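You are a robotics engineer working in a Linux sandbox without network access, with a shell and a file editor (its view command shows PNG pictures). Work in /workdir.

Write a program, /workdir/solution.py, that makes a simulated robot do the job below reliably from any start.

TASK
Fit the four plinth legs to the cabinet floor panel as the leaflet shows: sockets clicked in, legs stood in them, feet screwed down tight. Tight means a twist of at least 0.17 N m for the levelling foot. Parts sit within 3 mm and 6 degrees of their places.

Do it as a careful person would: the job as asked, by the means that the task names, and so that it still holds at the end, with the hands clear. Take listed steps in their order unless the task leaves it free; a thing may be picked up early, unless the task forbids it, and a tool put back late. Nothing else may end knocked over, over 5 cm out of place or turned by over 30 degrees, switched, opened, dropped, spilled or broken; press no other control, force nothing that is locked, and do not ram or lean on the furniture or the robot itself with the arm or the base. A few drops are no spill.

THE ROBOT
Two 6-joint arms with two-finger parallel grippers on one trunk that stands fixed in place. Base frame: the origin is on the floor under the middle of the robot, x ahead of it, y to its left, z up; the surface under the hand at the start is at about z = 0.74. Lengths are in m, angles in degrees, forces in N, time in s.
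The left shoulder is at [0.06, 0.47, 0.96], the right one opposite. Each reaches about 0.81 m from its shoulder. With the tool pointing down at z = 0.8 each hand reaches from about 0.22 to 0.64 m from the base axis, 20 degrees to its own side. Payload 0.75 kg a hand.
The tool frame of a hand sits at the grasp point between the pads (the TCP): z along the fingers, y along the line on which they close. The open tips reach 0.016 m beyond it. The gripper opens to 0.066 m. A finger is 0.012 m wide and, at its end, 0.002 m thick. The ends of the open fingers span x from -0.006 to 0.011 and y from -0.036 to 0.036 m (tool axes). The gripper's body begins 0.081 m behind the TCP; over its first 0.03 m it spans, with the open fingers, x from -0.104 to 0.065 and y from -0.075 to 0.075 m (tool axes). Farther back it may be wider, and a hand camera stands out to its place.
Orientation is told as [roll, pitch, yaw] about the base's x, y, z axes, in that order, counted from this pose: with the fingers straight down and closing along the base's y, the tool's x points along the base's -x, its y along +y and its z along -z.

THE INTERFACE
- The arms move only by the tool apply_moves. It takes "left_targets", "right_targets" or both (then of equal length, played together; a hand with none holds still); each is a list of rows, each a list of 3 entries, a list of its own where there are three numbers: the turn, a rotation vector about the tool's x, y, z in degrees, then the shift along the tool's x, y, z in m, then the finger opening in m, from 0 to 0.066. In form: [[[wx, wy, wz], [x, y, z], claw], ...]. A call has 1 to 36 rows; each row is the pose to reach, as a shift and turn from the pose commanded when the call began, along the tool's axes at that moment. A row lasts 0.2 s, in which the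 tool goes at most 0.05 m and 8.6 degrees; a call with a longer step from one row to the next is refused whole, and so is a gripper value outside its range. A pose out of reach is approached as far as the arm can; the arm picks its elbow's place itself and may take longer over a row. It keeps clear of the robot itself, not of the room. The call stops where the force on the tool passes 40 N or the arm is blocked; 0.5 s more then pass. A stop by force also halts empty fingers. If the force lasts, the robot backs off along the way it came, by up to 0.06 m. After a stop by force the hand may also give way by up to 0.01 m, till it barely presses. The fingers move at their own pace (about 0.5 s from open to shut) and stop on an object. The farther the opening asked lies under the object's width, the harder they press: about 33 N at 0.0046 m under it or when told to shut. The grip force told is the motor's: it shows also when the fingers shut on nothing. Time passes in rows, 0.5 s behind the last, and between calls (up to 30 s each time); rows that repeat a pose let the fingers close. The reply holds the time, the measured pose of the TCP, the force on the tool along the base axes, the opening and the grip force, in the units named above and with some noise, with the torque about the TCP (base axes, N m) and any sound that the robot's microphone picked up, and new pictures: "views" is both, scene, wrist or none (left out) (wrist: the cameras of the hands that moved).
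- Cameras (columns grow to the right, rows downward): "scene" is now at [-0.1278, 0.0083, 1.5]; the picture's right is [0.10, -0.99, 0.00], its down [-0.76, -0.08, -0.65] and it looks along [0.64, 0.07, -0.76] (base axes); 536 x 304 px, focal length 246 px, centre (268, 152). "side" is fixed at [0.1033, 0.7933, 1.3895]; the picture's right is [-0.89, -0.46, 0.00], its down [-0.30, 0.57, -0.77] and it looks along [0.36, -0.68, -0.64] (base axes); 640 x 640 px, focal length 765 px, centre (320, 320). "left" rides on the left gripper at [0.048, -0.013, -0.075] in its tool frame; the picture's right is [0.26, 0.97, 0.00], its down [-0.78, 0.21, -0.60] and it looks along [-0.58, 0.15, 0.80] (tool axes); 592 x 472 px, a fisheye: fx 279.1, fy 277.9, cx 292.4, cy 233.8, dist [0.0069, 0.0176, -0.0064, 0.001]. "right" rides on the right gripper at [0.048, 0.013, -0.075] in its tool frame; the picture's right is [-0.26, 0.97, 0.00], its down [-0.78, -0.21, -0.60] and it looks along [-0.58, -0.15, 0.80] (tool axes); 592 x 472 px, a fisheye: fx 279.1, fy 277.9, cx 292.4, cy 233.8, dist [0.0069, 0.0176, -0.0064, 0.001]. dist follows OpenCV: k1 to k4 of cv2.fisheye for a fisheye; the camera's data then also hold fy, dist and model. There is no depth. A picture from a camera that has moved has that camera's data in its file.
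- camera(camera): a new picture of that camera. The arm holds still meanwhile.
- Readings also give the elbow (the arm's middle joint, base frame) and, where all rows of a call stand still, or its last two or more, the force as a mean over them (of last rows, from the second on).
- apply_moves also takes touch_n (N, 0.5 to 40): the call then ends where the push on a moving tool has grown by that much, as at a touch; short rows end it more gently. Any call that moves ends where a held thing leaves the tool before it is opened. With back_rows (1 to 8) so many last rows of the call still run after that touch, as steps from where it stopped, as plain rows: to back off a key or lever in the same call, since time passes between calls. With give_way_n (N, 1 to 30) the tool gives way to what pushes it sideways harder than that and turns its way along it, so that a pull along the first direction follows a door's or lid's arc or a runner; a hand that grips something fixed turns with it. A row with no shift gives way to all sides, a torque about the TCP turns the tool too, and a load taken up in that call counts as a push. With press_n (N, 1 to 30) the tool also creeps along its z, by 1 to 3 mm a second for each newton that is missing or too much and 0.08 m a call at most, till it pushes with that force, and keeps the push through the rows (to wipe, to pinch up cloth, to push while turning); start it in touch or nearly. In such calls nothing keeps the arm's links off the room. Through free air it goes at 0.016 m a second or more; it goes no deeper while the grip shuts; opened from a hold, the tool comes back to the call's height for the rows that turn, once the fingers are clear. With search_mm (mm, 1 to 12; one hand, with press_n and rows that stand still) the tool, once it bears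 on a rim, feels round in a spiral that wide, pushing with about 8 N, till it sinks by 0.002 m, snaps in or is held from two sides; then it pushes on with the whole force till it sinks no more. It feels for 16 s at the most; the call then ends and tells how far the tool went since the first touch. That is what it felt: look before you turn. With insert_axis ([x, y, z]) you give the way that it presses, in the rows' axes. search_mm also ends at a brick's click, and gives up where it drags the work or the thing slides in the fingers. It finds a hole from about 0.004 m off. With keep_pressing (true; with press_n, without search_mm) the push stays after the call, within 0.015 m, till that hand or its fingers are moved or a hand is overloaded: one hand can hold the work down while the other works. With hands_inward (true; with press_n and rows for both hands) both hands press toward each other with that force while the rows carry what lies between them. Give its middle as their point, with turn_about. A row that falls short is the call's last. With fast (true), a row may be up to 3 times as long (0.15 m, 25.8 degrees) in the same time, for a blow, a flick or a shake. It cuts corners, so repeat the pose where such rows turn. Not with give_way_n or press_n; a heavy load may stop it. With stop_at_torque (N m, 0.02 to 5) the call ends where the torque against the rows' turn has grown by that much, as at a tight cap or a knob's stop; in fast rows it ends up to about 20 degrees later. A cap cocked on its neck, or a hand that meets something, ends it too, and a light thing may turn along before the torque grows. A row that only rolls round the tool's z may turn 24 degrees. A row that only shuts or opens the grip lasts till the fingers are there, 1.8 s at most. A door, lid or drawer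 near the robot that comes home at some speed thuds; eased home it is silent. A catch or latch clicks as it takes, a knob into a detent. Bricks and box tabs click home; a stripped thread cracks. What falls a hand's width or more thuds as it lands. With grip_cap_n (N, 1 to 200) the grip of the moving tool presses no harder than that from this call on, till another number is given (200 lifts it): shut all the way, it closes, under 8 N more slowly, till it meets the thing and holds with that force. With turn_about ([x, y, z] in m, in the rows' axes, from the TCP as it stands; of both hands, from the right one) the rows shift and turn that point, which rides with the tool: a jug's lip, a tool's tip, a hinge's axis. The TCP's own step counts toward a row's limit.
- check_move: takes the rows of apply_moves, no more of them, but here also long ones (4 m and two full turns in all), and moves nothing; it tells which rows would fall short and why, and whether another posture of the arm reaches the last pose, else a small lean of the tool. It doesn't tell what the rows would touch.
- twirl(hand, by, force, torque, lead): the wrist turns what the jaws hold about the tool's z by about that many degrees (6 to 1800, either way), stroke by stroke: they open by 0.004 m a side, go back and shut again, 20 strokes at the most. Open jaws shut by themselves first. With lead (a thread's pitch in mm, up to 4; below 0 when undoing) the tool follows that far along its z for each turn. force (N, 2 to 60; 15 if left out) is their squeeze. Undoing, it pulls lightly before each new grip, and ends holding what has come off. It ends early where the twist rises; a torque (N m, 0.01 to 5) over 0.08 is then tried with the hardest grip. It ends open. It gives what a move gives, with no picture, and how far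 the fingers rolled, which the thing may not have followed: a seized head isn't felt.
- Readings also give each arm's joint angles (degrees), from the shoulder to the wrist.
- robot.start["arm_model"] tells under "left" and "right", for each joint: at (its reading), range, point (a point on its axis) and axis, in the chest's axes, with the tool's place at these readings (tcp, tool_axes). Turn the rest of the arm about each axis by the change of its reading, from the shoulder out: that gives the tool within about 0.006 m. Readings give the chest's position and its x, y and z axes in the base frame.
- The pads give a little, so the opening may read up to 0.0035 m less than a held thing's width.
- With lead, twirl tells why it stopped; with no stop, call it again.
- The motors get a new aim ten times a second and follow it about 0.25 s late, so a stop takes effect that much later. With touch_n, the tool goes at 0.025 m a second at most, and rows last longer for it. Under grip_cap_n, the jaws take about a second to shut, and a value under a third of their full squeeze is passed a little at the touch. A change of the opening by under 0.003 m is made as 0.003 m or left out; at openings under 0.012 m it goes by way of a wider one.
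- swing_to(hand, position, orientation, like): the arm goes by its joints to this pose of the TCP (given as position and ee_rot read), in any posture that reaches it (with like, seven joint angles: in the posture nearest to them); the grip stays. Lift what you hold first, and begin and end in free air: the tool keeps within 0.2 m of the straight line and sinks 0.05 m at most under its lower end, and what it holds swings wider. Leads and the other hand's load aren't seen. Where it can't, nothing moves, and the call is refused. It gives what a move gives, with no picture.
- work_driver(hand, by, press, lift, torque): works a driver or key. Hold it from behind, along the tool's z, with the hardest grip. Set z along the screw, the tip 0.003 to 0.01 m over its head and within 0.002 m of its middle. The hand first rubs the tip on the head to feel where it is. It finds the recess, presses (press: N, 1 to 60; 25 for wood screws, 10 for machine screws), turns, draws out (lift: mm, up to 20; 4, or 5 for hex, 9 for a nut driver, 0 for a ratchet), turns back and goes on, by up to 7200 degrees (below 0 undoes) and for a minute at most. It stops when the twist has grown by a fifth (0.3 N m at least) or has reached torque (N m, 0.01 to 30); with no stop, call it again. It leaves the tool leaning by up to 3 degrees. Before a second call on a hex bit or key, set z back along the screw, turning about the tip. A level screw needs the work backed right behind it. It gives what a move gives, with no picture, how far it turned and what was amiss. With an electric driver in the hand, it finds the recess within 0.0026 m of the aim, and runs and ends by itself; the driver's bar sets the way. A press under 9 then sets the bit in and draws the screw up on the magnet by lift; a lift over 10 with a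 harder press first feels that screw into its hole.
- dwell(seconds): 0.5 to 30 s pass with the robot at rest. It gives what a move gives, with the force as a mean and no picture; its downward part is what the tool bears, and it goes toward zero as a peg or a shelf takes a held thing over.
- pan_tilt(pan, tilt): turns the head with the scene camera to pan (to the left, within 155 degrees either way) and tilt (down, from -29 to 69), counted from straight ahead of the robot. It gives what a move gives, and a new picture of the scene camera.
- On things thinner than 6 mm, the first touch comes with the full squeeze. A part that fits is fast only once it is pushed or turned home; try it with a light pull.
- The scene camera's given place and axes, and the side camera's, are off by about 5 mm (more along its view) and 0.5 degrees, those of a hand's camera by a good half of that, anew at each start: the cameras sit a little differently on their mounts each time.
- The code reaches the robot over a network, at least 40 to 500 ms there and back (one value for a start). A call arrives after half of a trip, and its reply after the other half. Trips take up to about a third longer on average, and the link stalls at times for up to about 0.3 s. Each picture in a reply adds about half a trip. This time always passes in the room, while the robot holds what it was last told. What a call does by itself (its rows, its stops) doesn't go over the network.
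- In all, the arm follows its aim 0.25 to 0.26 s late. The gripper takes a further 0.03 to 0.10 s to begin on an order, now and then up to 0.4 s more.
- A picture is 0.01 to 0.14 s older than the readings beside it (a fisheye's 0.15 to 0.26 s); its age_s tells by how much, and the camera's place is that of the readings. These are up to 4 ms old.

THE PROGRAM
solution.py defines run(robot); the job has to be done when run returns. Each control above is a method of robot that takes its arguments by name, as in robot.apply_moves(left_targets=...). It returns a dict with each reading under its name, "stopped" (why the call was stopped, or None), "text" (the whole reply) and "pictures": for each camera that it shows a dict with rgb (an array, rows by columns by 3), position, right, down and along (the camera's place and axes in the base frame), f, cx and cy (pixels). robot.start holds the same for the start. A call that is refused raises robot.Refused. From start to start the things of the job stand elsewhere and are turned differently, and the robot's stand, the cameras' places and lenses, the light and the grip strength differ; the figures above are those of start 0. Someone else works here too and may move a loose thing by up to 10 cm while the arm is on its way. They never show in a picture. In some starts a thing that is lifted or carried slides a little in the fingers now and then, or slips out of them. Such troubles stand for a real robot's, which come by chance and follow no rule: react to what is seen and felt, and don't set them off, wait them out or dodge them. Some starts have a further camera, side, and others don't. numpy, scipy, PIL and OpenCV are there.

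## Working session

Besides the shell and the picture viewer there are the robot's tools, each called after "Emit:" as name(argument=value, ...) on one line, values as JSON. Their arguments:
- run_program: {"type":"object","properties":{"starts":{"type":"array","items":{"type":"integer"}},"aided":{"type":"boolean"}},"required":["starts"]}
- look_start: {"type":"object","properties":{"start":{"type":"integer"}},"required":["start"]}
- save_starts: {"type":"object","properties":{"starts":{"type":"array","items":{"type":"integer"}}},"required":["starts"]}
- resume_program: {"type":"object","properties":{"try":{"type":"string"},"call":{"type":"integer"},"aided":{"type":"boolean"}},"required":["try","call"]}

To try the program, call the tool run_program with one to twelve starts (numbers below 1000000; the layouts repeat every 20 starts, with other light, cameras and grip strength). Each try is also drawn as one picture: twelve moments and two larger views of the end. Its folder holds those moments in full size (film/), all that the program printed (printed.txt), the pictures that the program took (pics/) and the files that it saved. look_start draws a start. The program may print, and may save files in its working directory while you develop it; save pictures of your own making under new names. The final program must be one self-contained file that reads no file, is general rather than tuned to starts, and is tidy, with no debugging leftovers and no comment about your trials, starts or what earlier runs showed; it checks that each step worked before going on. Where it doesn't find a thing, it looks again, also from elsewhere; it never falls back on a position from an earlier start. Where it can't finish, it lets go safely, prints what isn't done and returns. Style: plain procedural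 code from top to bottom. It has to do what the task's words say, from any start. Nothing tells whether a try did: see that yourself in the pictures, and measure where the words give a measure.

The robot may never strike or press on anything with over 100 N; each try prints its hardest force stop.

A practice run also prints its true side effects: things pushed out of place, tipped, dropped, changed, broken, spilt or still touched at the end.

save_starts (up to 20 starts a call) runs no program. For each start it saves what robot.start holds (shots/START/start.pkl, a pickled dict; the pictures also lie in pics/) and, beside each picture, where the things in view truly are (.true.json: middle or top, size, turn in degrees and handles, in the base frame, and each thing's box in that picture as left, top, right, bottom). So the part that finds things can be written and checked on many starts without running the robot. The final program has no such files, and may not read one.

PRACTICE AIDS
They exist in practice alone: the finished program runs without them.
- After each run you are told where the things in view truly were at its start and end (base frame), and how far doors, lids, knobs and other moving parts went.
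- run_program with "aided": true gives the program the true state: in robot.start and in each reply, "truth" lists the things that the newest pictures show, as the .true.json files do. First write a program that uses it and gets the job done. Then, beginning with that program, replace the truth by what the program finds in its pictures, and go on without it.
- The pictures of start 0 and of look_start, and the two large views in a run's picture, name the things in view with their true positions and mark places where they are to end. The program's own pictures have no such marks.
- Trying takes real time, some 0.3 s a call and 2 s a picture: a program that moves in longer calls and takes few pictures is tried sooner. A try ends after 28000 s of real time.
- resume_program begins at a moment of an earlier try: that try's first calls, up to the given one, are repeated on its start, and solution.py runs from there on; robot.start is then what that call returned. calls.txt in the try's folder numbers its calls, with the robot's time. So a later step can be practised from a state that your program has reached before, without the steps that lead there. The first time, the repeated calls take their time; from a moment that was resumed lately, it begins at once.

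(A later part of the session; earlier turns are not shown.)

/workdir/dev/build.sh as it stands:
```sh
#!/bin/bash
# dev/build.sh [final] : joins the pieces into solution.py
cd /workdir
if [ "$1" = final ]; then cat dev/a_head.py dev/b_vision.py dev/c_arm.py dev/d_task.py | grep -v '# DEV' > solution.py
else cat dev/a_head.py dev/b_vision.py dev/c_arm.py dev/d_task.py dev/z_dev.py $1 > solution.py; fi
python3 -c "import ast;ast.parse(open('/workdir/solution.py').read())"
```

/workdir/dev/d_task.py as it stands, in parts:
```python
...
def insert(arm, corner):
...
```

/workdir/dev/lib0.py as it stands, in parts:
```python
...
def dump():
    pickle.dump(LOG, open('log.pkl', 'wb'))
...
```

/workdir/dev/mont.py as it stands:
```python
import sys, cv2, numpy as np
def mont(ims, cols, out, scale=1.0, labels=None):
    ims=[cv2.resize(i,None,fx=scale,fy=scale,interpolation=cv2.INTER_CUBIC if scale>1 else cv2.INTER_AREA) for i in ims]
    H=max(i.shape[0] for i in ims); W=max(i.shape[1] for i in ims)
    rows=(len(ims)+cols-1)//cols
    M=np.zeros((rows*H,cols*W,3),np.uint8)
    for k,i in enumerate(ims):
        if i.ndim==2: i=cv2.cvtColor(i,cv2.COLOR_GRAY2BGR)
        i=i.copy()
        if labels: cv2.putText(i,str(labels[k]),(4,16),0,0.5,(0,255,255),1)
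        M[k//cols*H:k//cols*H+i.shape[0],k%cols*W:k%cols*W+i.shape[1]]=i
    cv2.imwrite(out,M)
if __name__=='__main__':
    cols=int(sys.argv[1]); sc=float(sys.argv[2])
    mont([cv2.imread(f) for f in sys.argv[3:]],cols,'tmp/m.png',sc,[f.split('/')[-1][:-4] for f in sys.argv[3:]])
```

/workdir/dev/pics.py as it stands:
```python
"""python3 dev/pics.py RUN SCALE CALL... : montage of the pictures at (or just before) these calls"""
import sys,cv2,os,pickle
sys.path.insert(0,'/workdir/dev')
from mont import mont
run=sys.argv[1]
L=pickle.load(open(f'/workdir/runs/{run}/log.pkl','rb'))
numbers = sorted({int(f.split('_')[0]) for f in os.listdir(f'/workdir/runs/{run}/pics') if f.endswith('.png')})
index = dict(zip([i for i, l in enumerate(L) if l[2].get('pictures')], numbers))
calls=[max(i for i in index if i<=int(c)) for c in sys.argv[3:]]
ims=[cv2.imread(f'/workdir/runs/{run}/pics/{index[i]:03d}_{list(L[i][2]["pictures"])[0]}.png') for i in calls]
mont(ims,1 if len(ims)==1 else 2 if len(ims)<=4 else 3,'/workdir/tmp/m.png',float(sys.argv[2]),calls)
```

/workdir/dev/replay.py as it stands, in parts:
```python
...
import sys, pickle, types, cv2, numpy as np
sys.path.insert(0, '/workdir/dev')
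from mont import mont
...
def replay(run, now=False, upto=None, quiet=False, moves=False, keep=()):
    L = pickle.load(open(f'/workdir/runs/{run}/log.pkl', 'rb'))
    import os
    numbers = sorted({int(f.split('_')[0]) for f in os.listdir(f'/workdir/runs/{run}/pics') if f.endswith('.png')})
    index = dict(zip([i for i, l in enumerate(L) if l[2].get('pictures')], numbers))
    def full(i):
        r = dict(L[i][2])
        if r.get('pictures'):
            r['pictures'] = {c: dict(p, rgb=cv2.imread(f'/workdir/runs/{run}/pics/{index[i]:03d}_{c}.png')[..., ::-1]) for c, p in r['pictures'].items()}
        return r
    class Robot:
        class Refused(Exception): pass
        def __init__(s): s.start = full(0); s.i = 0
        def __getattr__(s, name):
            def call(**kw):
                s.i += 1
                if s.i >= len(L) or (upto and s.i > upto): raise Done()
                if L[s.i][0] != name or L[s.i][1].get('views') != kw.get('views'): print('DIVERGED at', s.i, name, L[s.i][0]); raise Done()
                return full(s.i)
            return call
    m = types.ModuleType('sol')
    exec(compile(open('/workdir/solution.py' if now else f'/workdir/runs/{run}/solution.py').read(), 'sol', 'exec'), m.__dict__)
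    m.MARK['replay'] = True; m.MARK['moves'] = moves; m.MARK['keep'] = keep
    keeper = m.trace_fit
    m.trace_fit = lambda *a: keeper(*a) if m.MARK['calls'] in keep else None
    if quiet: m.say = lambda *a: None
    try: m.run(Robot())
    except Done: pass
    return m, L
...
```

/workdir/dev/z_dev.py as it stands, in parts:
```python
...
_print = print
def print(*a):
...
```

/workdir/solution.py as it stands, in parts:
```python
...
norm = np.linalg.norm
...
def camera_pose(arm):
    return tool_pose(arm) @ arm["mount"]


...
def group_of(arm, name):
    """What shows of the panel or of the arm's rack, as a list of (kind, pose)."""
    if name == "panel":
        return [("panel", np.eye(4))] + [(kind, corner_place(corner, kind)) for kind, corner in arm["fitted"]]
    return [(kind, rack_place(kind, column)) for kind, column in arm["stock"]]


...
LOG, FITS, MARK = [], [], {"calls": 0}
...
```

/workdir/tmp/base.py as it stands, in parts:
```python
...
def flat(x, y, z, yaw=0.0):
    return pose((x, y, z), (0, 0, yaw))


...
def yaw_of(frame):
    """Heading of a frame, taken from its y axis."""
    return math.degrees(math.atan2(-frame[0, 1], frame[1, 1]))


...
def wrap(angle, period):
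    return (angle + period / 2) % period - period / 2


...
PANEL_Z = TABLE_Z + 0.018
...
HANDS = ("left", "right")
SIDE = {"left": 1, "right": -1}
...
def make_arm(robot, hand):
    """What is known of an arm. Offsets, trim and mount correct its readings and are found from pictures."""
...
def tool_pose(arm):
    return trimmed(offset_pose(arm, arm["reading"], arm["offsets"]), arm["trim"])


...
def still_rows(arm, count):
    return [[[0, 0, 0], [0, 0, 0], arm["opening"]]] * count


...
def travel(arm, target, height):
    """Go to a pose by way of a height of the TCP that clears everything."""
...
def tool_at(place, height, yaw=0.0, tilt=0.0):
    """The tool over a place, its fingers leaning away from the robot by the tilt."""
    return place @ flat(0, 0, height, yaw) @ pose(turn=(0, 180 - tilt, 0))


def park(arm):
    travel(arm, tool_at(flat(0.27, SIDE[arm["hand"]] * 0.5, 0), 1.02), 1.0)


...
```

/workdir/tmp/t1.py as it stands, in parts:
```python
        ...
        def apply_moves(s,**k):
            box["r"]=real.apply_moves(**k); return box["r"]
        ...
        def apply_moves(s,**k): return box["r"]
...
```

Emit:
run_program(starts=[6,8,5,4,13,9,16,12,14,1], aided=true)

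```text
start 6: the program ran to its end; ended at 1753 s after 333 calls; force stops 0; side effects: none; picture: runs/035_start6/film.png
truly, at the start (base frame, m): cabinet floor panel middle [0.468, 0.055, 0.749], turned -101.0 degrees; plinth leg middle [0.656, 0.478, 0.796], turned -83.0 degrees; plinth leg middle [0.499, -0.283, 0.796], turned -88.0 degrees; plinth leg middle [0.666, 0.396, 0.796], turned -83.0 degrees; plinth leg middle [0.501, -0.365, 0.796], turned -88.0 degrees; leg socket middle [0.487, 0.457, 0.776], turned -83.0 degrees; levelling foot middle [0.572, 0.468, 0.764], turned -83.0 degrees; leg socket middle [0.329, -0.289, 0.776], turned -88.0 degrees; levelling foot middle [0.414, -0.286, 0.764], turned -88.0 degrees; leg socket middle [0.497, 0.376, 0.776], turned -83.0 degrees; levelling foot middle [0.582, 0.386, 0.764], turned -83.0 degrees; leg socket middle [0.331, -0.371, 0.776], turned -88.0 degrees; levelling foot middle [0.416, -0.368, 0.764], turned -88.0 degrees; parts rack middle [0.577, 0.427, 0.754], turned -83.0 degrees; parts rack middle [0.415, -0.327, 0.754], turned -88.0 degrees
truly, at the end (base frame, m): cabinet floor panel middle [0.468, 0.055, 0.749], turned -101.0 degrees; plinth leg middle [0.656, 0.478, 0.796], turned -83.0 degrees; plinth leg middle [0.499, -0.283, 0.796], turned -88.0 degrees; plinth leg middle [0.666, 0.396, 0.796], turned -83.0 degrees; plinth leg middle [0.501, -0.365, 0.796], turned -88.0 degrees; leg socket middle [0.487, 0.457, 0.776], turned -83.0 degrees; levelling foot middle [0.572, 0.468, 0.764], turned -83.0 degrees; leg socket middle [0.329, -0.289, 0.776], turned -88.0 degrees; levelling foot middle [0.414, -0.286, 0.764], turned -88.0 degrees; leg socket middle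 [0.497, 0.376, 0.776], turned -83.0 degrees; levelling foot middle [0.582, 0.386, 0.764], turned -83.0 degrees; leg socket middle [0.331, -0.371, 0.776], turned -88.0 degrees; levelling foot middle [0.416, -0.368, 0.764], turned -88.0 degrees; parts rack middle [0.415, -0.327, 0.754], turned -88.0 degrees; parts rack middle [0.577, 0.427, 0.754], turned -83.0 degrees
Y-11:- Y-11:- Y-11:- Y-11:- Y-11:- Y-11:- X-11:- X-11:- X-11:- X-11:-

start 8: the program ran to its end; ended at 1779 s after 326 calls; force stops 0; side effects: none; picture: runs/035_start8/film.png
truly, at the start (base frame, m): cabinet floor panel middle [0.48, 0.042, 0.749], turned -98.0 degrees; plinth leg middle [0.557, 0.419, 0.796], turned -109.0 degrees; plinth leg middle [0.64, -0.289, 0.796], turned -91.0 degrees; plinth leg middle [0.53, 0.342, 0.796], turned -109.0 degrees; plinth leg middle [0.638, -0.371, 0.796], turned -91.0 degrees; leg socket middle [0.397, 0.475, 0.776], turned -109.0 degrees; levelling foot middle [0.477, 0.447, 0.764], turned -109.0 degrees; leg socket middle [0.47, -0.285, 0.776], turned -91.0 degrees; levelling foot middle [0.555, -0.287, 0.764], turned -91.0 degrees; leg socket middle [0.37, 0.398, 0.776], turned -109.0 degrees; levelling foot middle [0.45, 0.37, 0.764], turned -109.0 degrees; leg socket middle [0.468, -0.367, 0.776], turned -91.0 degrees; levelling foot middle [0.553, -0.369, 0.764], turned -91.0 degrees; parts rack middle [0.463, 0.408, 0.754], turned -109.0 degrees; parts rack middle [0.554, -0.328, 0.754], turned -91.0 degrees
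truly, at the end (base frame, m): cabinet floor panel middle [0.48, 0.042, 0.749], turned -98.0 degrees; plinth leg middle [0.557, 0.419, 0.796], turned -109.0 degrees; plinth leg middle [0.64, -0.289, 0.796], turned -91.0 degrees; plinth leg middle [0.53, 0.342, 0.796], turned -109.0 degrees; plinth leg middle [0.638, -0.371, 0.796], turned -91.0 degrees; leg socket middle [0.397, 0.475, 0.776], turned -109.0 degrees; levelling foot middle [0.477, 0.447, 0.764], turned -109.0 degrees; leg socket middle [0.47, -0.285, 0.776], turned -91.0 degrees; levelling foot middle [0.555, -0.287, 0.764], turned -91.0 degrees; leg socket middle [0.37, 0.398, 0.776], turned -109.0 degrees; levelling foot middle [0.45, 0.37, 0.764], turned -109.0 degrees; leg socket middle [0.468, -0.367, 0.776], turned -91.0 degrees; levelling foot middle [0.553, -0.369, 0.764], turned -91.0 degrees; parts rack middle [0.463, 0.408, 0.754], turned -109.0 degrees; parts rack middle [0.554, -0.328, 0.754], turned -91.0 degrees
Y-8:- Y-8:- Y-8:- Y-8:- Y-8:- Y-8:- X-8:- X-8:- X-8:- X-8:-

start 5: the program ran to its end; ended at 1735 s after 322 calls; force stops 0; side effects: none; picture: runs/035_start5/film.png
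truly, at the start (base frame, m): cabinet floor panel middle [0.5, 0.036, 0.749], turned -96.0 degrees; plinth leg middle [0.538, 0.437, 0.796], turned -113.0 degrees; plinth leg middle [0.519, -0.289, 0.796], turned -94.0 degrees; plinth leg middle [0.506, 0.362, 0.796], turned -113.0 degrees; plinth leg middle [0.513, -0.371, 0.796], turned -94.0 degrees; leg socket middle [0.381, 0.504, 0.776], turned -113.0 degrees; levelling foot middle [0.46, 0.471, 0.764], turned -113.0 degrees; leg socket middle [0.349, -0.278, 0.776], turned -94.0 degrees; levelling foot middle [0.434, -0.283, 0.764], turned -94.0 degrees; leg socket middle [0.349, 0.429, 0.776], turned -113.0 degrees; levelling foot middle [0.428, 0.395, 0.764], turned -113.0 degrees; leg socket middle [0.344, -0.359, 0.776], turned -94.0 degrees; levelling foot middle [0.428, -0.365, 0.764], turned -94.0 degrees; parts rack middle [0.444, 0.433, 0.754], turned -113.0 degrees; parts rack middle [0.431, -0.324, 0.754], turned -94.0 degrees
truly, at the end (base frame, m): cabinet floor panel middle [0.499, 0.036, 0.749], turned -96.0 degrees; plinth leg middle [0.538, 0.437, 0.796], turned -113.0 degrees; plinth leg middle [0.519, -0.289, 0.796], turned -94.0 degrees; plinth leg middle [0.506, 0.362, 0.796], turned -113.0 degrees; plinth leg middle [0.513, -0.371, 0.796], turned -94.0 degrees; leg socket middle [0.381, 0.504, 0.776], turned -113.0 degrees; levelling foot middle [0.46, 0.471, 0.764], turned -113.0 degrees; leg socket middle [0.349, -0.278, 0.776], turned -94.0 degrees; levelling foot middle [0.434, -0.283, 0.764], turned -94.0 degrees; leg socket middle [0.349, 0.429, 0.776], turned -113.0 degrees; levelling foot middle [0.428, 0.395, 0.764], turned -113.0 degrees; leg socket middle [0.344,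 -0.359, 0.776], turned -94.0 degrees; levelling foot middle [0.428, -0.365, 0.764], turned -94.0 degrees; parts rack middle [0.444, 0.433, 0.754], turned -113.0 degrees; parts rack middle [0.431, -0.324, 0.754], turned -94.0 degrees
Y-6:- Y-6:- Y-6:- Y-6:- Y-6:- Y-6:- X-6:- X-6:- X-6:- X-6:-

start 4: the program ran to its end; ended at 1732 s after 324 calls; force stops 0; side effects: none; picture: runs/035_start4/film.png
truly, at the start (base frame, m): cabinet floor panel middle [0.481, 0.043, 0.749], turned -95.0 degrees; plinth leg middle [0.65, 0.417, 0.796], turned -90.0 degrees; plinth leg middle [0.564, -0.28, 0.796], turned -92.0 degrees; plinth leg middle [0.649, 0.335, 0.796], turned -90.0 degrees; plinth leg middle [0.562, -0.362, 0.796], turned -92.0 degrees; leg socket middle [0.48, 0.418, 0.776], turned -90.0 degrees; levelling foot middle [0.565, 0.417, 0.764], turned -90.0 degrees; leg socket middle [0.394, -0.275, 0.776], turned -92.0 degrees; levelling foot middle [0.479, -0.277, 0.764], turned -92.0 degrees; leg socket middle [0.479, 0.336, 0.776], turned -90.0 degrees; levelling foot middle [0.564, 0.335, 0.764], turned -90.0 degrees; leg socket middle [0.392, -0.357, 0.776], turned -92.0 degrees; levelling foot middle [0.477, -0.359, 0.764], turned -92.0 degrees; parts rack middle [0.564, 0.376, 0.754], turned -90.0 degrees; parts rack middle [0.478, -0.318, 0.754], turned -92.0 degrees
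truly, at the end (base frame, m): cabinet floor panel middle [0.481, 0.043, 0.749], turned -95.0 degrees; plinth leg middle [0.65, 0.417, 0.796], turned -90.0 degrees; plinth leg middle [0.564, -0.28, 0.796], turned -92.0 degrees; plinth leg middle [0.649, 0.335, 0.796], turned -90.0 degrees; plinth leg middle [0.562, -0.362, 0.796], turned -92.0 degrees; leg socket middle [0.48, 0.418, 0.776], turned -90.0 degrees; levelling foot middle [0.565, 0.417, 0.764], turned -90.0 degrees; leg socket middle [0.394, -0.275, 0.776], turned -92.0 degrees; levelling foot middle [0.479, -0.277, 0.764], turned -92.0 degrees; leg socket middle [0.479, 0.336, 0.776], turned -90.0 degrees; levelling foot middle [0.564, 0.335, 0.764], turned -90.0 degrees; leg socket middle [0.392, -0.357, 0.776], turned -92.0 degrees; levelling foot middle [0.477, -0.359, 0.764], turned -92.0 degrees; parts rack middle [0.478, -0.318, 0.754], turned -92.0 degrees; parts rack middle [0.564, 0.376, 0.754], turned -90.0 degrees
Y-5:- Y-5:- Y-5:- Y-5:- Y-5:- Y-5:- X-5:- X-5:- X-5:- X-5:-

start 13: the program ran to its end; ended at 1099 s after 230 calls; force stops 0; side effects: none; picture: runs/035_start13/film.png
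truly, at the start (base frame, m): cabinet floor panel middle [0.542, 0.037, 0.749], turned -93.0 degrees; plinth leg middle [0.562, 0.406, 0.796], turned -105.0 degrees; plinth leg middle [0.589, -0.25, 0.796], turned -78.0 degrees; plinth leg middle [0.541, 0.327, 0.796], turned -105.0 degrees; plinth leg middle [0.606, -0.33, 0.796], turned -78.0 degrees; leg socket middle [0.398, 0.45, 0.776], turned -105.0 degrees; levelling foot middle [0.48, 0.428, 0.764], turned -105.0 degrees; leg socket middle [0.423, -0.286, 0.776], turned -78.0 degrees; levelling foot middle [0.506, -0.268, 0.764], turned -78.0 degrees; leg socket middle [0.377, 0.371, 0.776], turned -105.0 degrees; levelling foot middle [0.459, 0.349, 0.764], turned -105.0 degrees; leg socket middle [0.44, -0.366, 0.776], turned -78.0 degrees; levelling foot middle [0.523, -0.348, 0.764], turned -78.0 degrees; parts rack middle [0.47, 0.389, 0.754], turned -105.0 degrees; parts rack middle [0.514, -0.308, 0.754], turned -78.0 degrees
truly, at the end (base frame, m): cabinet floor panel middle [0.538, -0.043, 0.749], turned -90.0 degrees; plinth leg middle [0.562, 0.406, 0.796], turned -105.0 degrees; plinth leg middle [0.591, -0.326, 0.801], turned -91.0 degrees; plinth leg middle [0.541, 0.327, 0.796], turned -105.0 degrees; plinth leg middle [0.582, -0.407, 0.801], turned -91.0 degrees; leg socket middle [0.398, 0.45, 0.776], turned -105.0 degrees; levelling foot middle [0.48, 0.428, 0.764], turned -105.0 degrees; leg socket middle [0.422, -0.303, 0.776], turned -90.0 degrees; levelling foot middle [0.508, -0.308, 0.764], turned -88.0 degrees; leg socket middle [0.377, 0.371, 0.776], turned -105.0 degrees; levelling foot middle [0.459, 0.349, 0.764], turned -105.0 degrees; leg socket middle [0.427, -0.385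, 0.776], turned -84.0 degrees; levelling foot middle [0.503, -0.39, 0.764], turned -88.0 degrees; parts rack middle [0.47, 0.389, 0.754], turned -105.0 degrees; parts rack middle [0.505, -0.348, 0.754], turned -91.0 degrees
Y-3:EV@7(80) Y-0:- Y-0:- Y-0:- Y-0:- Y-0:- Y-0:- far

start 9: the program ran to its end; ended at 1805 s after 314 calls; force stops 0; side effects: none; picture: runs/035_start9/film.png
truly, at the start (base frame, m): cabinet floor panel middle [0.472, 0.041, 0.749], turned -89.0 degrees; plinth leg middle [0.609, 0.445, 0.796], turned -85.0 degrees; plinth leg middle [0.5, -0.29, 0.796], turned -94.0 degrees; plinth leg middle [0.617, 0.363, 0.796], turned -85.0 degrees; plinth leg middle [0.494, -0.372, 0.796], turned -94.0 degrees; leg socket middle [0.44, 0.43, 0.776], turned -85.0 degrees; levelling foot middle [0.525, 0.437, 0.764], turned -85.0 degrees; leg socket middle [0.33, -0.278, 0.776], turned -94.0 degrees; levelling foot middle [0.415, -0.284, 0.764], turned -94.0 degrees; leg socket middle [0.447, 0.348, 0.776], turned -85.0 degrees; levelling foot middle [0.532, 0.356, 0.764], turned -85.0 degrees; leg socket middle [0.325, -0.36, 0.776], turned -94.0 degrees; levelling foot middle [0.409, -0.366, 0.764], turned -94.0 degrees; parts rack middle [0.528, 0.397, 0.754], turned -85.0 degrees; parts rack middle [0.412, -0.325, 0.754], turned -94.0 degrees
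truly, at the end (base frame, m): cabinet floor panel middle [0.472, 0.041, 0.749], turned -89.0 degrees; plinth leg middle [0.609, 0.445, 0.796], turned -85.0 degrees; plinth leg middle [0.5, -0.29, 0.796], turned -94.0 degrees; plinth leg middle [0.617, 0.363, 0.796], turned -85.0 degrees; plinth leg middle [0.494, -0.372, 0.796], turned -94.0 degrees; leg socket middle [0.44, 0.43, 0.776], turned -85.0 degrees; levelling foot middle [0.525, 0.437, 0.764], turned -85.0 degrees; leg socket middle [0.33, -0.278, 0.776], turned -94.0 degrees; levelling foot middle [0.415, -0.284, 0.764], turned -94.0 degrees; leg socket middle [0.447, 0.348, 0.776], turned -85.0 degrees; levelling foot middle [0.532, 0.356, 0.764], turned -85.0 degrees; leg socket middle [0.325, -0.36, 0.776], turned -94.0 degrees; levelling foot middle [0.409, -0.366, 0.764], turned -94.0 degrees; parts rack middle [0.412, -0.325, 0.754], turned -94.0 degrees; parts rack middle [0.528, 0.397, 0.754], turned -85.0 degrees
Y1:- Y1:- Y1:- Y1:- Y1:- Y1:- X1:- X1:- X1:- X1:-

start 16: the program ran to its end; ended at 1753 s after 334 calls; force stops 0; side effects: none; picture: runs/035_start16/film.png
truly, at the start (base frame, m): cabinet floor panel middle [0.534, 0.072, 0.749], turned -88.0 degrees; plinth leg middle [0.532, 0.461, 0.796], turned -83.0 degrees; plinth leg middle [0.588, -0.246, 0.796], turned -68.0 degrees; plinth leg middle [0.542, 0.379, 0.796], turned -83.0 degrees; plinth leg middle [0.62, -0.322, 0.796], turned -68.0 degrees; leg socket middle [0.364, 0.441, 0.776], turned -83.0 degrees; levelling foot middle [0.448, 0.451, 0.764], turned -83.0 degrees; leg socket middle [0.431, -0.311, 0.776], turned -68.0 degrees; levelling foot middle [0.51, -0.279, 0.764], turned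 -68.0 degrees; leg socket middle [0.373, 0.36, 0.776], turned -83.0 degrees; levelling foot middle [0.457, 0.37, 0.764], turned -83.0 degrees; leg socket middle [0.462, -0.387, 0.776], turned -68.0 degrees; levelling foot middle [0.541, -0.355, 0.764], turned -68.0 degrees; parts rack middle [0.453, 0.41, 0.754], turned -83.0 degrees; parts rack middle [0.525, -0.317, 0.754], turned -68.0 degrees
truly, at the end (base frame, m): cabinet floor panel middle [0.534, 0.072, 0.749], turned -88.0 degrees; plinth leg middle [0.532, 0.461, 0.796], turned -83.0 degrees; plinth leg middle [0.588, -0.246, 0.796], turned -68.0 degrees; plinth leg middle [0.542, 0.379, 0.796], turned -83.0 degrees; plinth leg middle [0.62, -0.322, 0.796], turned -68.0 degrees; leg socket middle [0.364, 0.441, 0.776], turned -83.0 degrees; levelling foot middle [0.448, 0.451, 0.764], turned -83.0 degrees; leg socket middle [0.431, -0.311, 0.776], turned -68.0 degrees; levelling foot middle [0.51, -0.279, 0.764], turned -68.0 degrees; leg socket middle [0.373, 0.36, 0.776], turned -83.0 degrees; levelling foot middle [0.457, 0.37, 0.764], turned -83.0 degrees; leg socket middle [0.462, -0.387, 0.776], turned -68.0 degrees; levelling foot middle [0.541, -0.355, 0.764], turned -68.0 degrees; parts rack middle [0.453, 0.41, 0.754], turned -83.0 degrees; parts rack middle [0.525, -0.317, 0.754], turned -68.0 degrees
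Y2:- Y2:- Y2:- Y2:- Y2:- Y2:- X2:- X2:- X2:- X2:-

start 12: the program ran to its end; ended at 1713 s after 314 calls; force stops 0; side effects: none; picture: runs/035_start12/film.png
truly, at the start (base frame, m): cabinet floor panel middle [0.471, 0.016, 0.749], turned -85.0 degrees; plinth leg middle [0.577, 0.413, 0.796], turned -80.0 degrees; plinth leg middle [0.551, -0.274, 0.796], turned -65.0 degrees; plinth leg middle [0.591, 0.333, 0.796], turned -80.0 degrees; plinth leg middle [0.586, -0.348, 0.796], turned -65.0 degrees; leg socket middle [0.409, 0.383, 0.776], turned -80.0 degrees; levelling foot middle [0.493, 0.398, 0.764], turned -80.0 degrees; leg socket middle [0.397, -0.345, 0.776], turned -65.0 degrees; levelling foot middle [0.474, -0.309, 0.764], turned -65.0 degrees; leg socket middle [0.424, 0.302, 0.776], turned -80.0 degrees; levelling foot middle [0.508, 0.318, 0.764], turned -80.0 degrees; leg socket middle [0.431, -0.419, 0.776], turned -65.0 degrees; levelling foot middle [0.508, -0.384, 0.764], turned -65.0 degrees; parts rack middle [0.5, 0.358, 0.754], turned -80.0 degrees; parts rack middle [0.491, -0.346, 0.754], turned -65.0 degrees
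truly, at the end (base frame, m): cabinet floor panel middle [0.471, 0.016, 0.749], turned -85.0 degrees; plinth leg middle [0.577, 0.413, 0.796], turned -80.0 degrees; plinth leg middle [0.551, -0.274, 0.796], turned -65.0 degrees; plinth leg middle [0.591, 0.333, 0.796], turned -80.0 degrees; plinth leg middle [0.586, -0.348, 0.796], turned -65.0 degrees; leg socket middle [0.409, 0.383, 0.776], turned -80.0 degrees; levelling foot middle [0.493, 0.398, 0.764], turned -80.0 degrees; leg socket middle [0.397, -0.345, 0.776], turned -65.0 degrees; levelling foot middle [0.474, -0.309, 0.764], turned -65.0 degrees; leg socket middle [0.424, 0.302, 0.776], turned -80.0 degrees; levelling foot middle [0.508, 0.318, 0.764], turned -80.0 degrees; leg socket middle [0.431, -0.419, 0.776], turned -65.0 degrees; levelling foot middle [0.508, -0.384, 0.764], turned -65.0 degrees; parts rack middle [0.491, -0.346, 0.754], turned -65.0 degrees; parts rack middle [0.5, 0.358, 0.754], turned -80.0 degrees
Y5:- Y5:- Y5:- Y5:- Y5:- Y5:- X5:- X5:- X5:- X5:-

start 14: the program ran to its end; ended at 1772 s after 331 calls; force stops 0; side effects: none; picture: runs/035_start14/film.png
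truly, at the start (base frame, m): cabinet floor panel middle [0.507, 0.057, 0.749], turned -82.0 degrees; plinth leg middle [0.556, 0.46, 0.796], turned -91.0 degrees; plinth leg middle [0.563, -0.256, 0.796], turned -95.0 degrees; plinth leg middle [0.555, 0.378, 0.796], turned -91.0 degrees; plinth leg middle [0.555, -0.337, 0.796], turned -95.0 degrees; leg socket middle [0.386, 0.462, 0.776], turned -91.0 degrees; levelling foot middle [0.471, 0.461, 0.764], turned -91.0 degrees; leg socket middle [0.394, -0.24, 0.776], turned -95.0 degrees; levelling foot middle [0.479, -0.248, 0.764], turned -95.0 degrees; leg socket middle [0.385, 0.38, 0.776], turned -91.0 degrees; levelling foot middle [0.47, 0.379, 0.764], turned -91.0 degrees; leg socket middle [0.386, -0.321, 0.776], turned -95.0 degrees; levelling foot middle [0.471, -0.329, 0.764], turned -95.0 degrees; parts rack middle [0.471, 0.42, 0.754], turned -91.0 degrees; parts rack middle [0.475, -0.289, 0.754], turned -95.0 degrees
truly, at the end (base frame, m): cabinet floor panel middle [0.507, 0.057, 0.749], turned -82.0 degrees; plinth leg middle [0.556, 0.46, 0.796], turned -91.0 degrees; plinth leg middle [0.563, -0.256, 0.796], turned -95.0 degrees; plinth leg middle [0.555, 0.378, 0.796], turned -91.0 degrees; plinth leg middle [0.555, -0.337, 0.796], turned -95.0 degrees; leg socket middle [0.386, 0.462, 0.776], turned -91.0 degrees; levelling foot middle [0.471, 0.461, 0.764], turned -91.0 degrees; leg socket middle [0.394, -0.24, 0.776], turned -95.0 degrees; levelling foot middle [0.479, -0.248, 0.764], turned -95.0 degrees; leg socket middle [0.385, 0.38, 0.776], turned -91.0 degrees; levelling foot middle [0.47, 0.379, 0.764], turned -91.0 degrees; leg socket middle [0.386, -0.321, 0.776], turned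 -95.0 degrees; levelling foot middle [0.471, -0.329, 0.764], turned -95.0 degrees; parts rack middle [0.471, 0.42, 0.754], turned -91.0 degrees; parts rack middle [0.475, -0.289, 0.754], turned -95.0 degrees
Y8:- Y8:- Y8:- Y8:- Y8:- Y8:- X8:- X8:- X8:- X8:-

start 1: the program ran to its end; ended at 1810 s after 333 calls; force stops 0; side effects: none; picture: runs/035_start1/film.png
truly, at the start (base frame, m): cabinet floor panel middle [0.505, 0.046, 0.749], turned -81.0 degrees; plinth leg middle [0.596, 0.421, 0.796], turned -113.0 degrees; plinth leg middle [0.667, -0.264, 0.796], turned -78.0 degrees; plinth leg middle [0.564, 0.346, 0.796], turned -113.0 degrees; plinth leg middle [0.684, -0.344, 0.796], turned -78.0 degrees; leg socket middle [0.44, 0.488, 0.776], turned -113.0 degrees; levelling foot middle [0.518, 0.454, 0.764], turned -113.0 degrees; leg socket middle [0.501, -0.3, 0.776], turned -78.0 degrees; levelling foot middle [0.584, -0.282, 0.764], turned -78.0 degrees; leg socket middle [0.408, 0.413, 0.776], turned -113.0 degrees; levelling foot middle [0.486, 0.379, 0.764], turned -113.0 degrees; leg socket middle [0.518, -0.38, 0.776], turned -78.0 degrees; levelling foot middle [0.601, -0.362, 0.764], turned -78.0 degrees; parts rack middle [0.502, 0.417, 0.754], turned -113.0 degrees
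truly, at the end (base frame, m): cabinet floor panel middle [0.505, 0.046, 0.749], turned -81.0 degrees; plinth leg middle [0.596, 0.421, 0.796], turned -113.0 degrees; plinth leg middle [0.667, -0.264, 0.796], turned -78.0 degrees; plinth leg middle [0.564, 0.346, 0.796], turned -113.0 degrees; plinth leg middle [0.684, -0.344, 0.796], turned -78.0 degrees; leg socket middle [0.44, 0.488, 0.776], turned -113.0 degrees; levelling foot middle [0.518, 0.454, 0.764], turned -113.0 degrees; leg socket middle [0.501, -0.3, 0.776], turned -78.0 degrees; levelling foot middle [0.584, -0.282, 0.764], turned -78.0 degrees; leg socket middle [0.408, 0.413, 0.776], turned -113.0 degrees; levelling foot middle [0.486, 0.379, 0.764], turned -113.0 degrees; leg socket middle [0.518, -0.38, 0.776], turned -78.0 degrees; levelling foot middle [0.601, -0.362, 0.764], turned -78.0 degrees; parts rack middle [0.502, 0.417, 0.754], turned -113.0 degrees
Y9:- Y9:- Y9:- Y9:- Y9:- Y9:- X9:- X9:- X9:- X9:-
```

```bash
cd /workdir; dev/build.sh; python3 - <<'E'
import cv2,glob,sys
sys.path.insert(0,'dev')
from mont import mont
S=[13,17,2,7,11,4,9,16,5,8,12,1]
ims=[cv2.imread(glob.glob(f'shots/{s}/pics/*scene.png')[0]) for s in S]
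mont(ims,3,'tmp/m.png',0.9,S)
E
```

```text
(no output)
```

View /workdir/tmp/m.png

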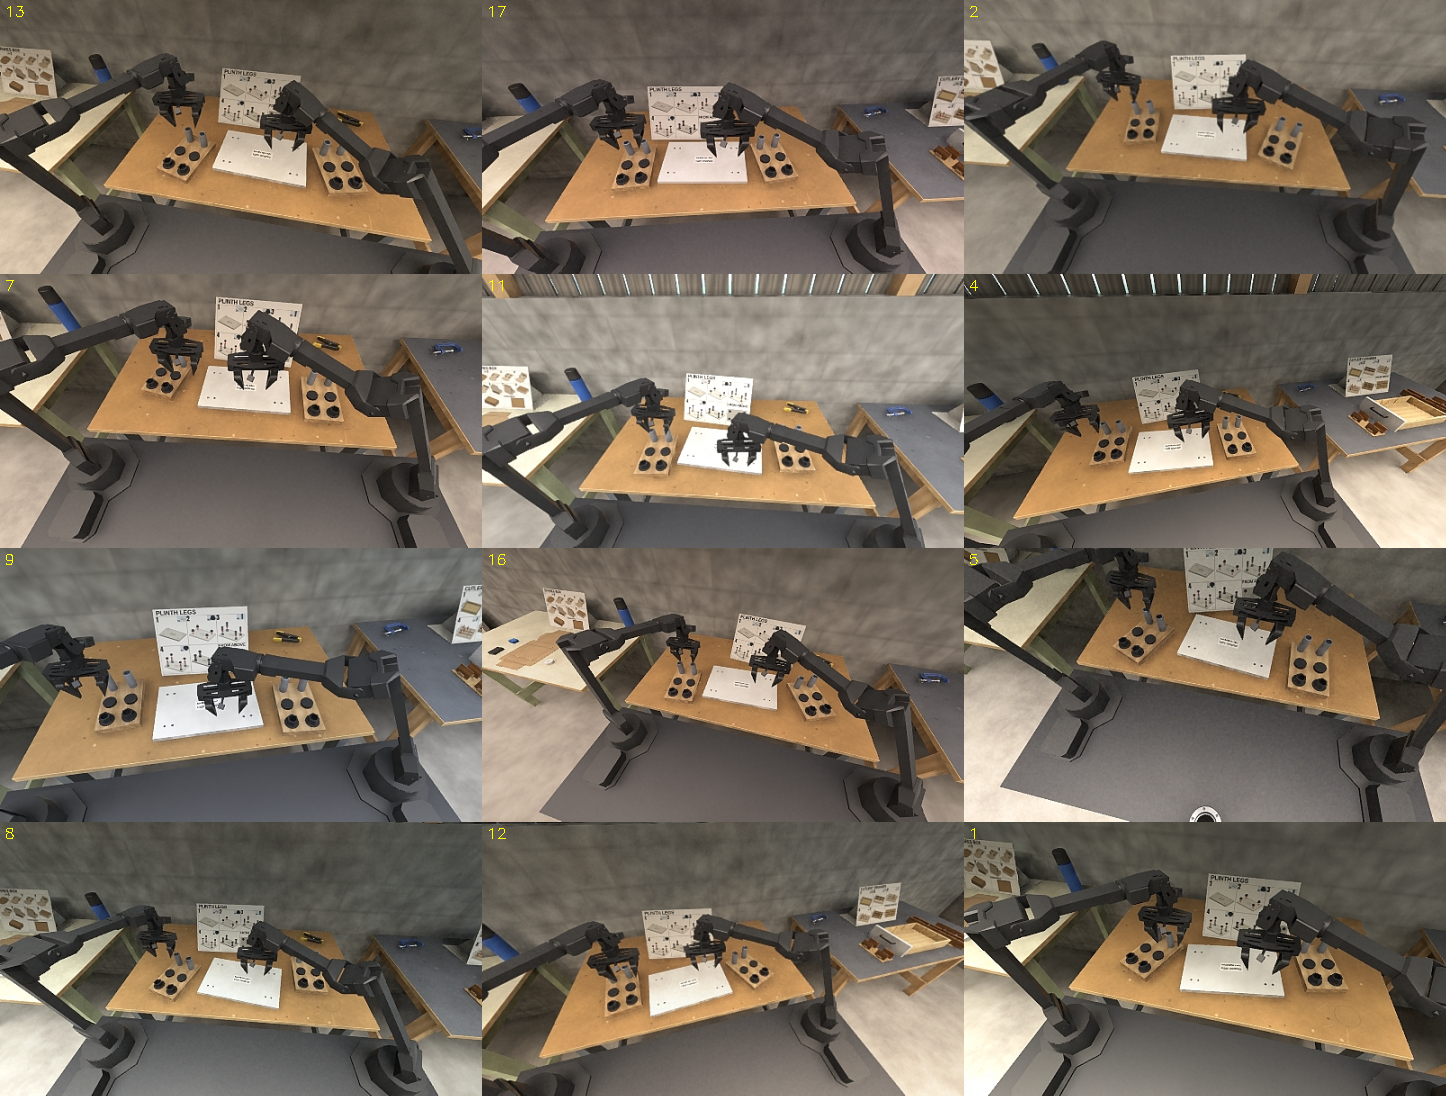

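```bash
cd /workdir; cat > tmp/drag.py <<'E'

def panel_of(r):
    t=[x for x in r["truth"] if "panel" in x["name"]][0]
    return flat(*t["centre"][:2],PANEL_Z,wrap(t["yaw"]+90,180))

def run(robot):
    arms=[dict(make_arm(robot,h),fitted=[]) for h in HANDS]
    for a in arms: park(a)
    def both(rows,**kw):
        r=robot.apply_moves(left_targets=rows(arms[0]),right_targets=rows(arms[1]),views="none",**kw)
        for a in arms: a["reading"]=r
        return r
    for opening,force,d in ((0.0,10,-0.04),(0.0,18,0.04),(0.0,25,-0.04),(0.05,18,0.04)):
        panel=panel_of(arms[0]["reading"])
        for a in arms:
            a["opening"]=opening
            travel(a,tool_at(panel@flat(-0.06,SIDE[a["hand"]]*0.14,0),0.035),0.80)
        both(lambda a:still_rows(a,10),press_n=force)
        r=both(lambda a:still_rows(a,5),press_n=force)
        t0=[tool_pose(a) for a in arms]
        r=both(lambda a:[[[0,0,0],[-d*k/14,0,0],opening] for k in range(1,15)],press_n=force)
        now=panel_of(r)
        _print(opening,force,d,"panel",(now[:2,3]-panel[:2,3])*1e3,round(yaw_of(now)-yaw_of(panel)),"tools",[(tool_pose(a)[:3,3]-t[:3,3])*1e3 for a,t in zip(arms,t0)],r["left_force"],r["right_force"],r["stopped"],r.get("heard"))
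        both(lambda a:[[[0,0,0],[0,0,-0.02*k],opening] for k in (1,2,3)])
E
dev/build.sh tmp/drag.py; python3 -c "import solution"
```

```text
(no output)
```

Emit:
run_program(starts=[8,1], aided=true)

```text
start 8: the program ran to its end; ended at 72 s after 38 calls; force stops 0; side effects: none; picture: runs/036_start8/film.png
truly, at the start (base frame, m): cabinet floor panel middle [0.48, 0.042, 0.749], turned -98.0 degrees; plinth leg middle [0.557, 0.419, 0.796], turned -109.0 degrees; plinth leg middle [0.64, -0.289, 0.796], turned -91.0 degrees; plinth leg middle [0.53, 0.342, 0.796], turned -109.0 degrees; plinth leg middle [0.638, -0.371, 0.796], turned -91.0 degrees; leg socket middle [0.397, 0.475, 0.776], turned -109.0 degrees; levelling foot middle [0.477, 0.447, 0.764], turned -109.0 degrees; leg socket middle [0.47, -0.285, 0.776], turned -91.0 degrees; levelling foot middle [0.555, -0.287, 0.764], turned -91.0 degrees; leg socket middle [0.37, 0.398, 0.776], turned -109.0 degrees; levelling foot middle [0.45, 0.37, 0.764], turned -109.0 degrees; leg socket middle [0.468, -0.367, 0.776], turned -91.0 degrees; levelling foot middle [0.553, -0.369, 0.764], turned -91.0 degrees; parts rack middle [0.463, 0.408, 0.754], turned -109.0 degrees; parts rack middle [0.554, -0.328, 0.754], turned -91.0 degrees
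truly, at the end (base frame, m): cabinet floor panel middle [0.473, 0.043, 0.749], turned -98.0 degrees; plinth leg middle [0.557, 0.419, 0.796], turned -109.0 degrees; plinth leg middle [0.64, -0.289, 0.796], turned -91.0 degrees; plinth leg middle [0.53, 0.342, 0.796], turned -109.0 degrees; plinth leg middle [0.638, -0.371, 0.796], turned -91.0 degrees; leg socket middle [0.397, 0.475, 0.776], turned -109.0 degrees; levelling foot middle [0.477, 0.447, 0.764], turned -109.0 degrees; leg socket middle [0.47, -0.285, 0.776], turned -91.0 degrees; levelling foot middle [0.555, -0.287, 0.764], turned -91.0 degrees; leg socket middle [0.37, 0.398, 0.776], turned -109.0 degrees; levelling foot middle [0.45, 0.37, 0.764], turned -109.0 degrees; leg socket middle [0.468, -0.367, 0.776], turned -91.0 degrees; levelling foot middle [0.553, -0.369, 0.764], turned -91.0 degrees; parts rack middle [0.463, 0.408, 0.754], turned -109.0 degrees; parts rack middle [0.554, -0.328, 0.754], turned -91.0 degrees; leaflet middle [0.812, 0.147, 0.873], turned -89.0 degrees
0.0 10 -0.04 panel [0. 0.] 0 tools [array([-21.3,   5.1,   0.1]), array([-14.9,   1.7,   0.4])] [7.5, -2.5, 11.3] [8.1, 0.2, 12.1] None None
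0.0 18 0.04 panel [0. 0.] 0 tools [array([ 33.6, -14.3,   0.2]), array([24.1,  7.5, -0.1])] [-9.6, 2.5, 16.6] [-8.4, -3.4, 14.8] None None
0.0 25 -0.04 panel [0. 0.] 0 tools [array([-5.9,  1.3,  1.5]), array([-2.1,  0. ,  0.9])] [13.7, -3.2, 24.4] [9.8, -1.1, 23.4] None None
0.05 18 0.04 panel [1. 0.] 0 tools [array([ 30.7, -14.3,  -0.3]), array([26. , 10.1,  0.4])] [-15.1, 6.7, 19.8] [-10.1, -2.7, 17.5] None None

start 1: the program ran to its end; ended at 74 s after 37 calls; force stops 0; side effects: none; picture: runs/036_start1/film.png
truly, at the start (base frame, m): cabinet floor panel middle [0.505, 0.046, 0.749], turned -81.0 degrees; plinth leg middle [0.596, 0.421, 0.796], turned -113.0 degrees; plinth leg middle [0.667, -0.264, 0.796], turned -78.0 degrees; plinth leg middle [0.564, 0.346, 0.796], turned -113.0 degrees; plinth leg middle [0.684, -0.344, 0.796], turned -78.0 degrees; leg socket middle [0.44, 0.488, 0.776], turned -113.0 degrees; levelling foot middle [0.518, 0.454, 0.764], turned -113.0 degrees; leg socket middle [0.501, -0.3, 0.776], turned -78.0 degrees; levelling foot middle [0.584, -0.282, 0.764], turned -78.0 degrees; leg socket middle [0.408, 0.413, 0.776], turned -113.0 degrees; levelling foot middle [0.486, 0.379, 0.764], turned -113.0 degrees; leg socket middle [0.518, -0.38, 0.776], turned -78.0 degrees; levelling foot middle [0.601, -0.362, 0.764], turned -78.0 degrees; parts rack middle [0.502, 0.417, 0.754], turned -113.0 degrees
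truly, at the end (base frame, m): cabinet floor panel middle [0.496, 0.043, 0.749], turned -82.0 degrees; plinth leg middle [0.596, 0.421, 0.796], turned -113.0 degrees; plinth leg middle [0.667, -0.264, 0.796], turned -78.0 degrees; plinth leg middle [0.564, 0.346, 0.796], turned -113.0 degrees; plinth leg middle [0.684, -0.344, 0.796], turned -78.0 degrees; leg socket middle [0.44, 0.488, 0.776], turned -113.0 degrees; levelling foot middle [0.518, 0.454, 0.764], turned -113.0 degrees; leg socket middle [0.501, -0.3, 0.776], turned -78.0 degrees; levelling foot middle [0.584, -0.282, 0.764], turned -78.0 degrees; leg socket middle [0.408, 0.413, 0.776], turned -113.0 degrees; levelling foot middle [0.486, 0.379, 0.764], turned -113.0 degrees; leg socket middle [0.518, -0.38, 0.776], turned -78.0 degrees; levelling foot middle [0.601, -0.362, 0.764], turned -78.0 degrees; parts rack middle [0.502, 0.417, 0.754], turned -113.0 degrees; parts rack middle [0.592, -0.322, 0.754], turned -78.0 degrees; leaflet middle [0.793, 0.015, 0.873], turned -89.0 degrees
0.0 10 -0.04 panel [-1. -1.] -1 tools [array([-21.3,  -3.1,   0. ]), array([-18.3,  -8.2,  -0.1])] [5.7, 1.6, 11.8] [10.0, 4.2, 8.9] None None
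0.0 18 0.04 panel [ 1. -1.] 0 tools [array([26.9, -6.7, -0.1]), array([30.6, 17.1, -0.4])] [-13.4, 4.2, 17.8] [-10.0, -5.4, 17.5] None None
0.0 25 -0.04 panel [0. 0.] 0 tools [array([-3.1,  0.7,  0.9]), array([-4.9, -1.8,  0.7])] [10.6, 2.7, 21.8] [11.8, 4.8, 25.4] None None
0.05 18 0.04 panel [0. 0.] 0 tools [array([28.8, -7.3,  0.2]), array([30.9, 17.4,  0.1])] [-8.7, 2.8, 17.4] [-10.0, -5.2, 16.9] None None
```

```bash
cd /workdir; dev/build.sh; grep -n " R " runs/033_start29/trace.txt | tail -n 32 | head -20 | cut -c1-170; python3 - <<'E'
import pickle
L=pickle.load(open('/workdir/runs/033_start35/log.pkl','rb'))
for i in (97,98,99,100,101):
    if i<len(L):
        print(i,L[i][0],L[i][2].get('time'),L[i][2].get('right_position'),[ (t['centre'],t['yaw'],t['tilt']) for t in L[i][2]['truth'] if 'socket' in t['name'] and t['centre'][1]<-0.25 and t['centre'][1]>-0.3])
E
python3 dev/pics.py 033_start29 0.6 562 566 570 577 && cp tmp/m.png tmp/m1.png; python3 dev/pics.py 033_start35 0.9 94 101
```

```text
207: 443 R  find panel <418.2 13.4 yaw 0.8> 341 0.94 1 trim [0.2 -0.0 1.8] 
208: 443 R  seated leg <0.1 0.2 -0.6 yaw -0.0 lean 0.4> 69 0.62 
236: 549 R  search rack <486.3 -194.0 yaw -8.5> 0.26 0.36
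237: 549 R  find rack <489.5 -186.6 yaw -8.4> 23 0.61 2 trim [-0.2 0.1 1.7] 
238: 552 R  find rack <491.9 -183.6 yaw -9.1> 55 0.39 2 trim [-0.8 0.2 4.9] FAILED
239: 552 R  part foot <2.0 6.4 0.0 yaw 11.4> 50 0.71 
240: 554 R  part foot <0.8 1.5 0.0 yaw 7.2> 46 0.66 FAILED
241: 554 R take foot 1 (1, -1) [-0.0 -0.0 -15.0]
242: 558 R  search rack <558.5 -78.6 yaw -13.4> 0.27 0.48
243: 558 R  find rack <560.9 -77.9 yaw -13.4> 24 0.37 2 trim [-0.3 0.3 3.8] FAILED
244: 560 R  search rack <483.5 -108.6 yaw 16.6> 0.21 0.45
245: 560 R  find rack <485.2 -105.8 yaw 17.1> 36 0.60 2 trim [-0.2 0.1 4.4] 
246: 563 R  find rack <485.0 -98.6 yaw 19.0> 39 0.31 2 trim [-0.5 0.1 3.4] FAILED
247: 563 R  part foot <0.0 0.0 0.0 yaw 0.0> 0 0.00 FAILED
248: 563 R take foot 1 (1, -1) [-0.0 -0.0 -15.0]
249: 567 R  search rack <551.2 -204.8 yaw -2.9> 0.30 0.77
250: 567 R  find rack <556.1 -204.1 yaw -3.1> 24 0.23 2 trim [-0.3 0.3 4.6] FAILED
251: 569 R  search rack <479.2 -102.8 yaw 17.1> 0.37 0.69
252: 569 R  find rack <482.6 -103.0 yaw 17.1> 55 0.54 2 trim [-0.2 0.3 3.6] 
253: 573 R  find rack <483.3 -97.5 yaw 19.1> 42 0.34 2 trim [-0.3 0.3 2.4] FAILED
97 apply_moves 148.9 [0.3978, -0.2884, 0.7898] [([0.398, -0.286, 0.776], -97.0, 0)]
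98 apply_moves 149.9 [0.3942, -0.2896, 0.7929] [([0.394, -0.287, 0.779], -97.0, 1)]
99 apply_moves 151.2 [0.3945, -0.2905, 0.8145] [([0.392, -0.288, 0.776], -97.0, 0)]
100 apply_moves 152.3 [0.3949, -0.2905, 0.8147] [([0.392, -0.288, 0.776], -97.0, 0)]
101 apply_moves 153.4 [0.3948, -0.2905, 0.8147] [([0.392, -0.288, 0.776], -97.0, 0)]
```

```bash
cd /workdir; python3 dev/pics.py 033_start29 0.6 549 558 && echo ok; grep -n "rack" runs/033_start29/trace.txt | grep " R " | head -12 | cut -c1-120
```

```text
ok
14:  22 R survey rack <428.0 -344.0 yaw -3.7> 0.71
46:  84 R  search rack <407.0 -323.0 yaw -3.7> 0.71 0.99
47:  84 R  find rack <404.3 -323.5 yaw -4.0> 454 0.97 1 trim [0.0 0.2 1.3] 
48:  87 R  find rack <404.9 -324.3 yaw -4.1> 427 0.95 1 trim [0.2 0.1 0.4] 
99: 208 R  search rack <404.9 -324.3 yaw -4.1> 0.79 1.00
100: 208 R  find rack <403.3 -325.8 yaw -3.4> 418 0.99 1 trim [-0.1 0.3 2.0] 
101: 211 R  find rack <403.4 -326.7 yaw -3.4> 310 0.95 1 trim [-0.1 0.4 0.8] 
149: 319 R  search rack <406.4 -323.7 yaw -3.4> 0.48 0.98
150: 319 R  find rack <403.3 -326.2 yaw -3.4> 350 0.98 1 trim [-0.2 0.3 1.3] 
151: 322 R  find rack <405.1 -324.7 yaw -3.5> 246 0.92 1 trim [0.2 0.0 1.4] 
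189: 407 R  search rack <405.1 -324.7 yaw -3.5> 0.35 1.00
190: 407 R  find rack <402.6 -325.3 yaw -3.3> 243 0.96 1 trim [-0.0 0.3 0.6] 
```

View /workdir/tmp/m.png

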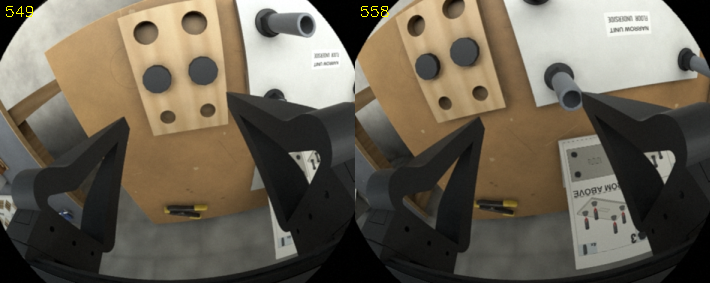

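```bash
cd /workdir; cat > dev/harvest.py <<'E'
"""python3 dev/harvest.py RUN... : saves the wide-search views of runs (with the last good place) to tmp/views/"""
import sys,pickle,os,types,numpy as np
sys.path.insert(0,'/workdir/dev')
import replay as R
os.makedirs('/workdir/tmp/views',exist_ok=True)
for run in sys.argv[1:]:
    src=open(f'/workdir/runs/{run}/solution.py').read()
    hook='''
_find=find
def find(arm,name,view,wide=False):
    before=arm[name]; cam=camera_pose(arm); group=group_of(arm,name)
    ok=_find(arm,name,view,wide)
    if wide or name=="panel":
        tr=[t for t in MARK["truth"] if name in t["name"]]
        t=min(tr,key=lambda t:norm(np.array(t["centre"][:2])-before[:2,3])) if tr else None
        pic={k:v for k,v in view.items() if k not in ("image","colours","clear")}
        _pickle.dump(dict(pic=pic,cam=cam,group=group,before=before,after=arm[name],ok=ok,truth=t,name=name,hand=arm["hand"],held=arm["held"],arm={k:arm[k] for k in ("hand","model","chest","shoulder","offsets","trim","mount")}|{"reading":{k:v for k,v in arm["reading"].items() if k!="pictures"}}),open(f"/workdir/tmp/views/%s_{MARK['calls']:04d}_{name}.pkl","wb"))
    return ok
'''%run
    os.rename(f'/workdir/runs/{run}/solution.py',f'/workdir/runs/{run}/solution.orig')
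    try:
        open(f'/workdir/runs/{run}/solution.py','w').write(src+hook)
        R.replay(run,quiet=True)
    finally: os.rename(f'/workdir/runs/{run}/solution.orig',f'/workdir/runs/{run}/solution.py')
E
(python3 dev/harvest.py 033_start21 033_start26 033_start29 033_start24 033_start30 033_start32 >/dev/null 2>tmp/h1.err & python3 dev/harvest.py 033_start28 033_start34 033_start22 033_start27 033_start31 033_start35 >/dev/null 2>tmp/h2.err; wait); cat tmp/h?.err | tail; ls tmp/views | grep -c rack; ls tmp/views | wc -l; du -sh tmp/views; df -h /workdir | tail -1
```

```text
103
455
369M	tmp/views
/dev/vda        252G  3.7G   78G   5% /
```

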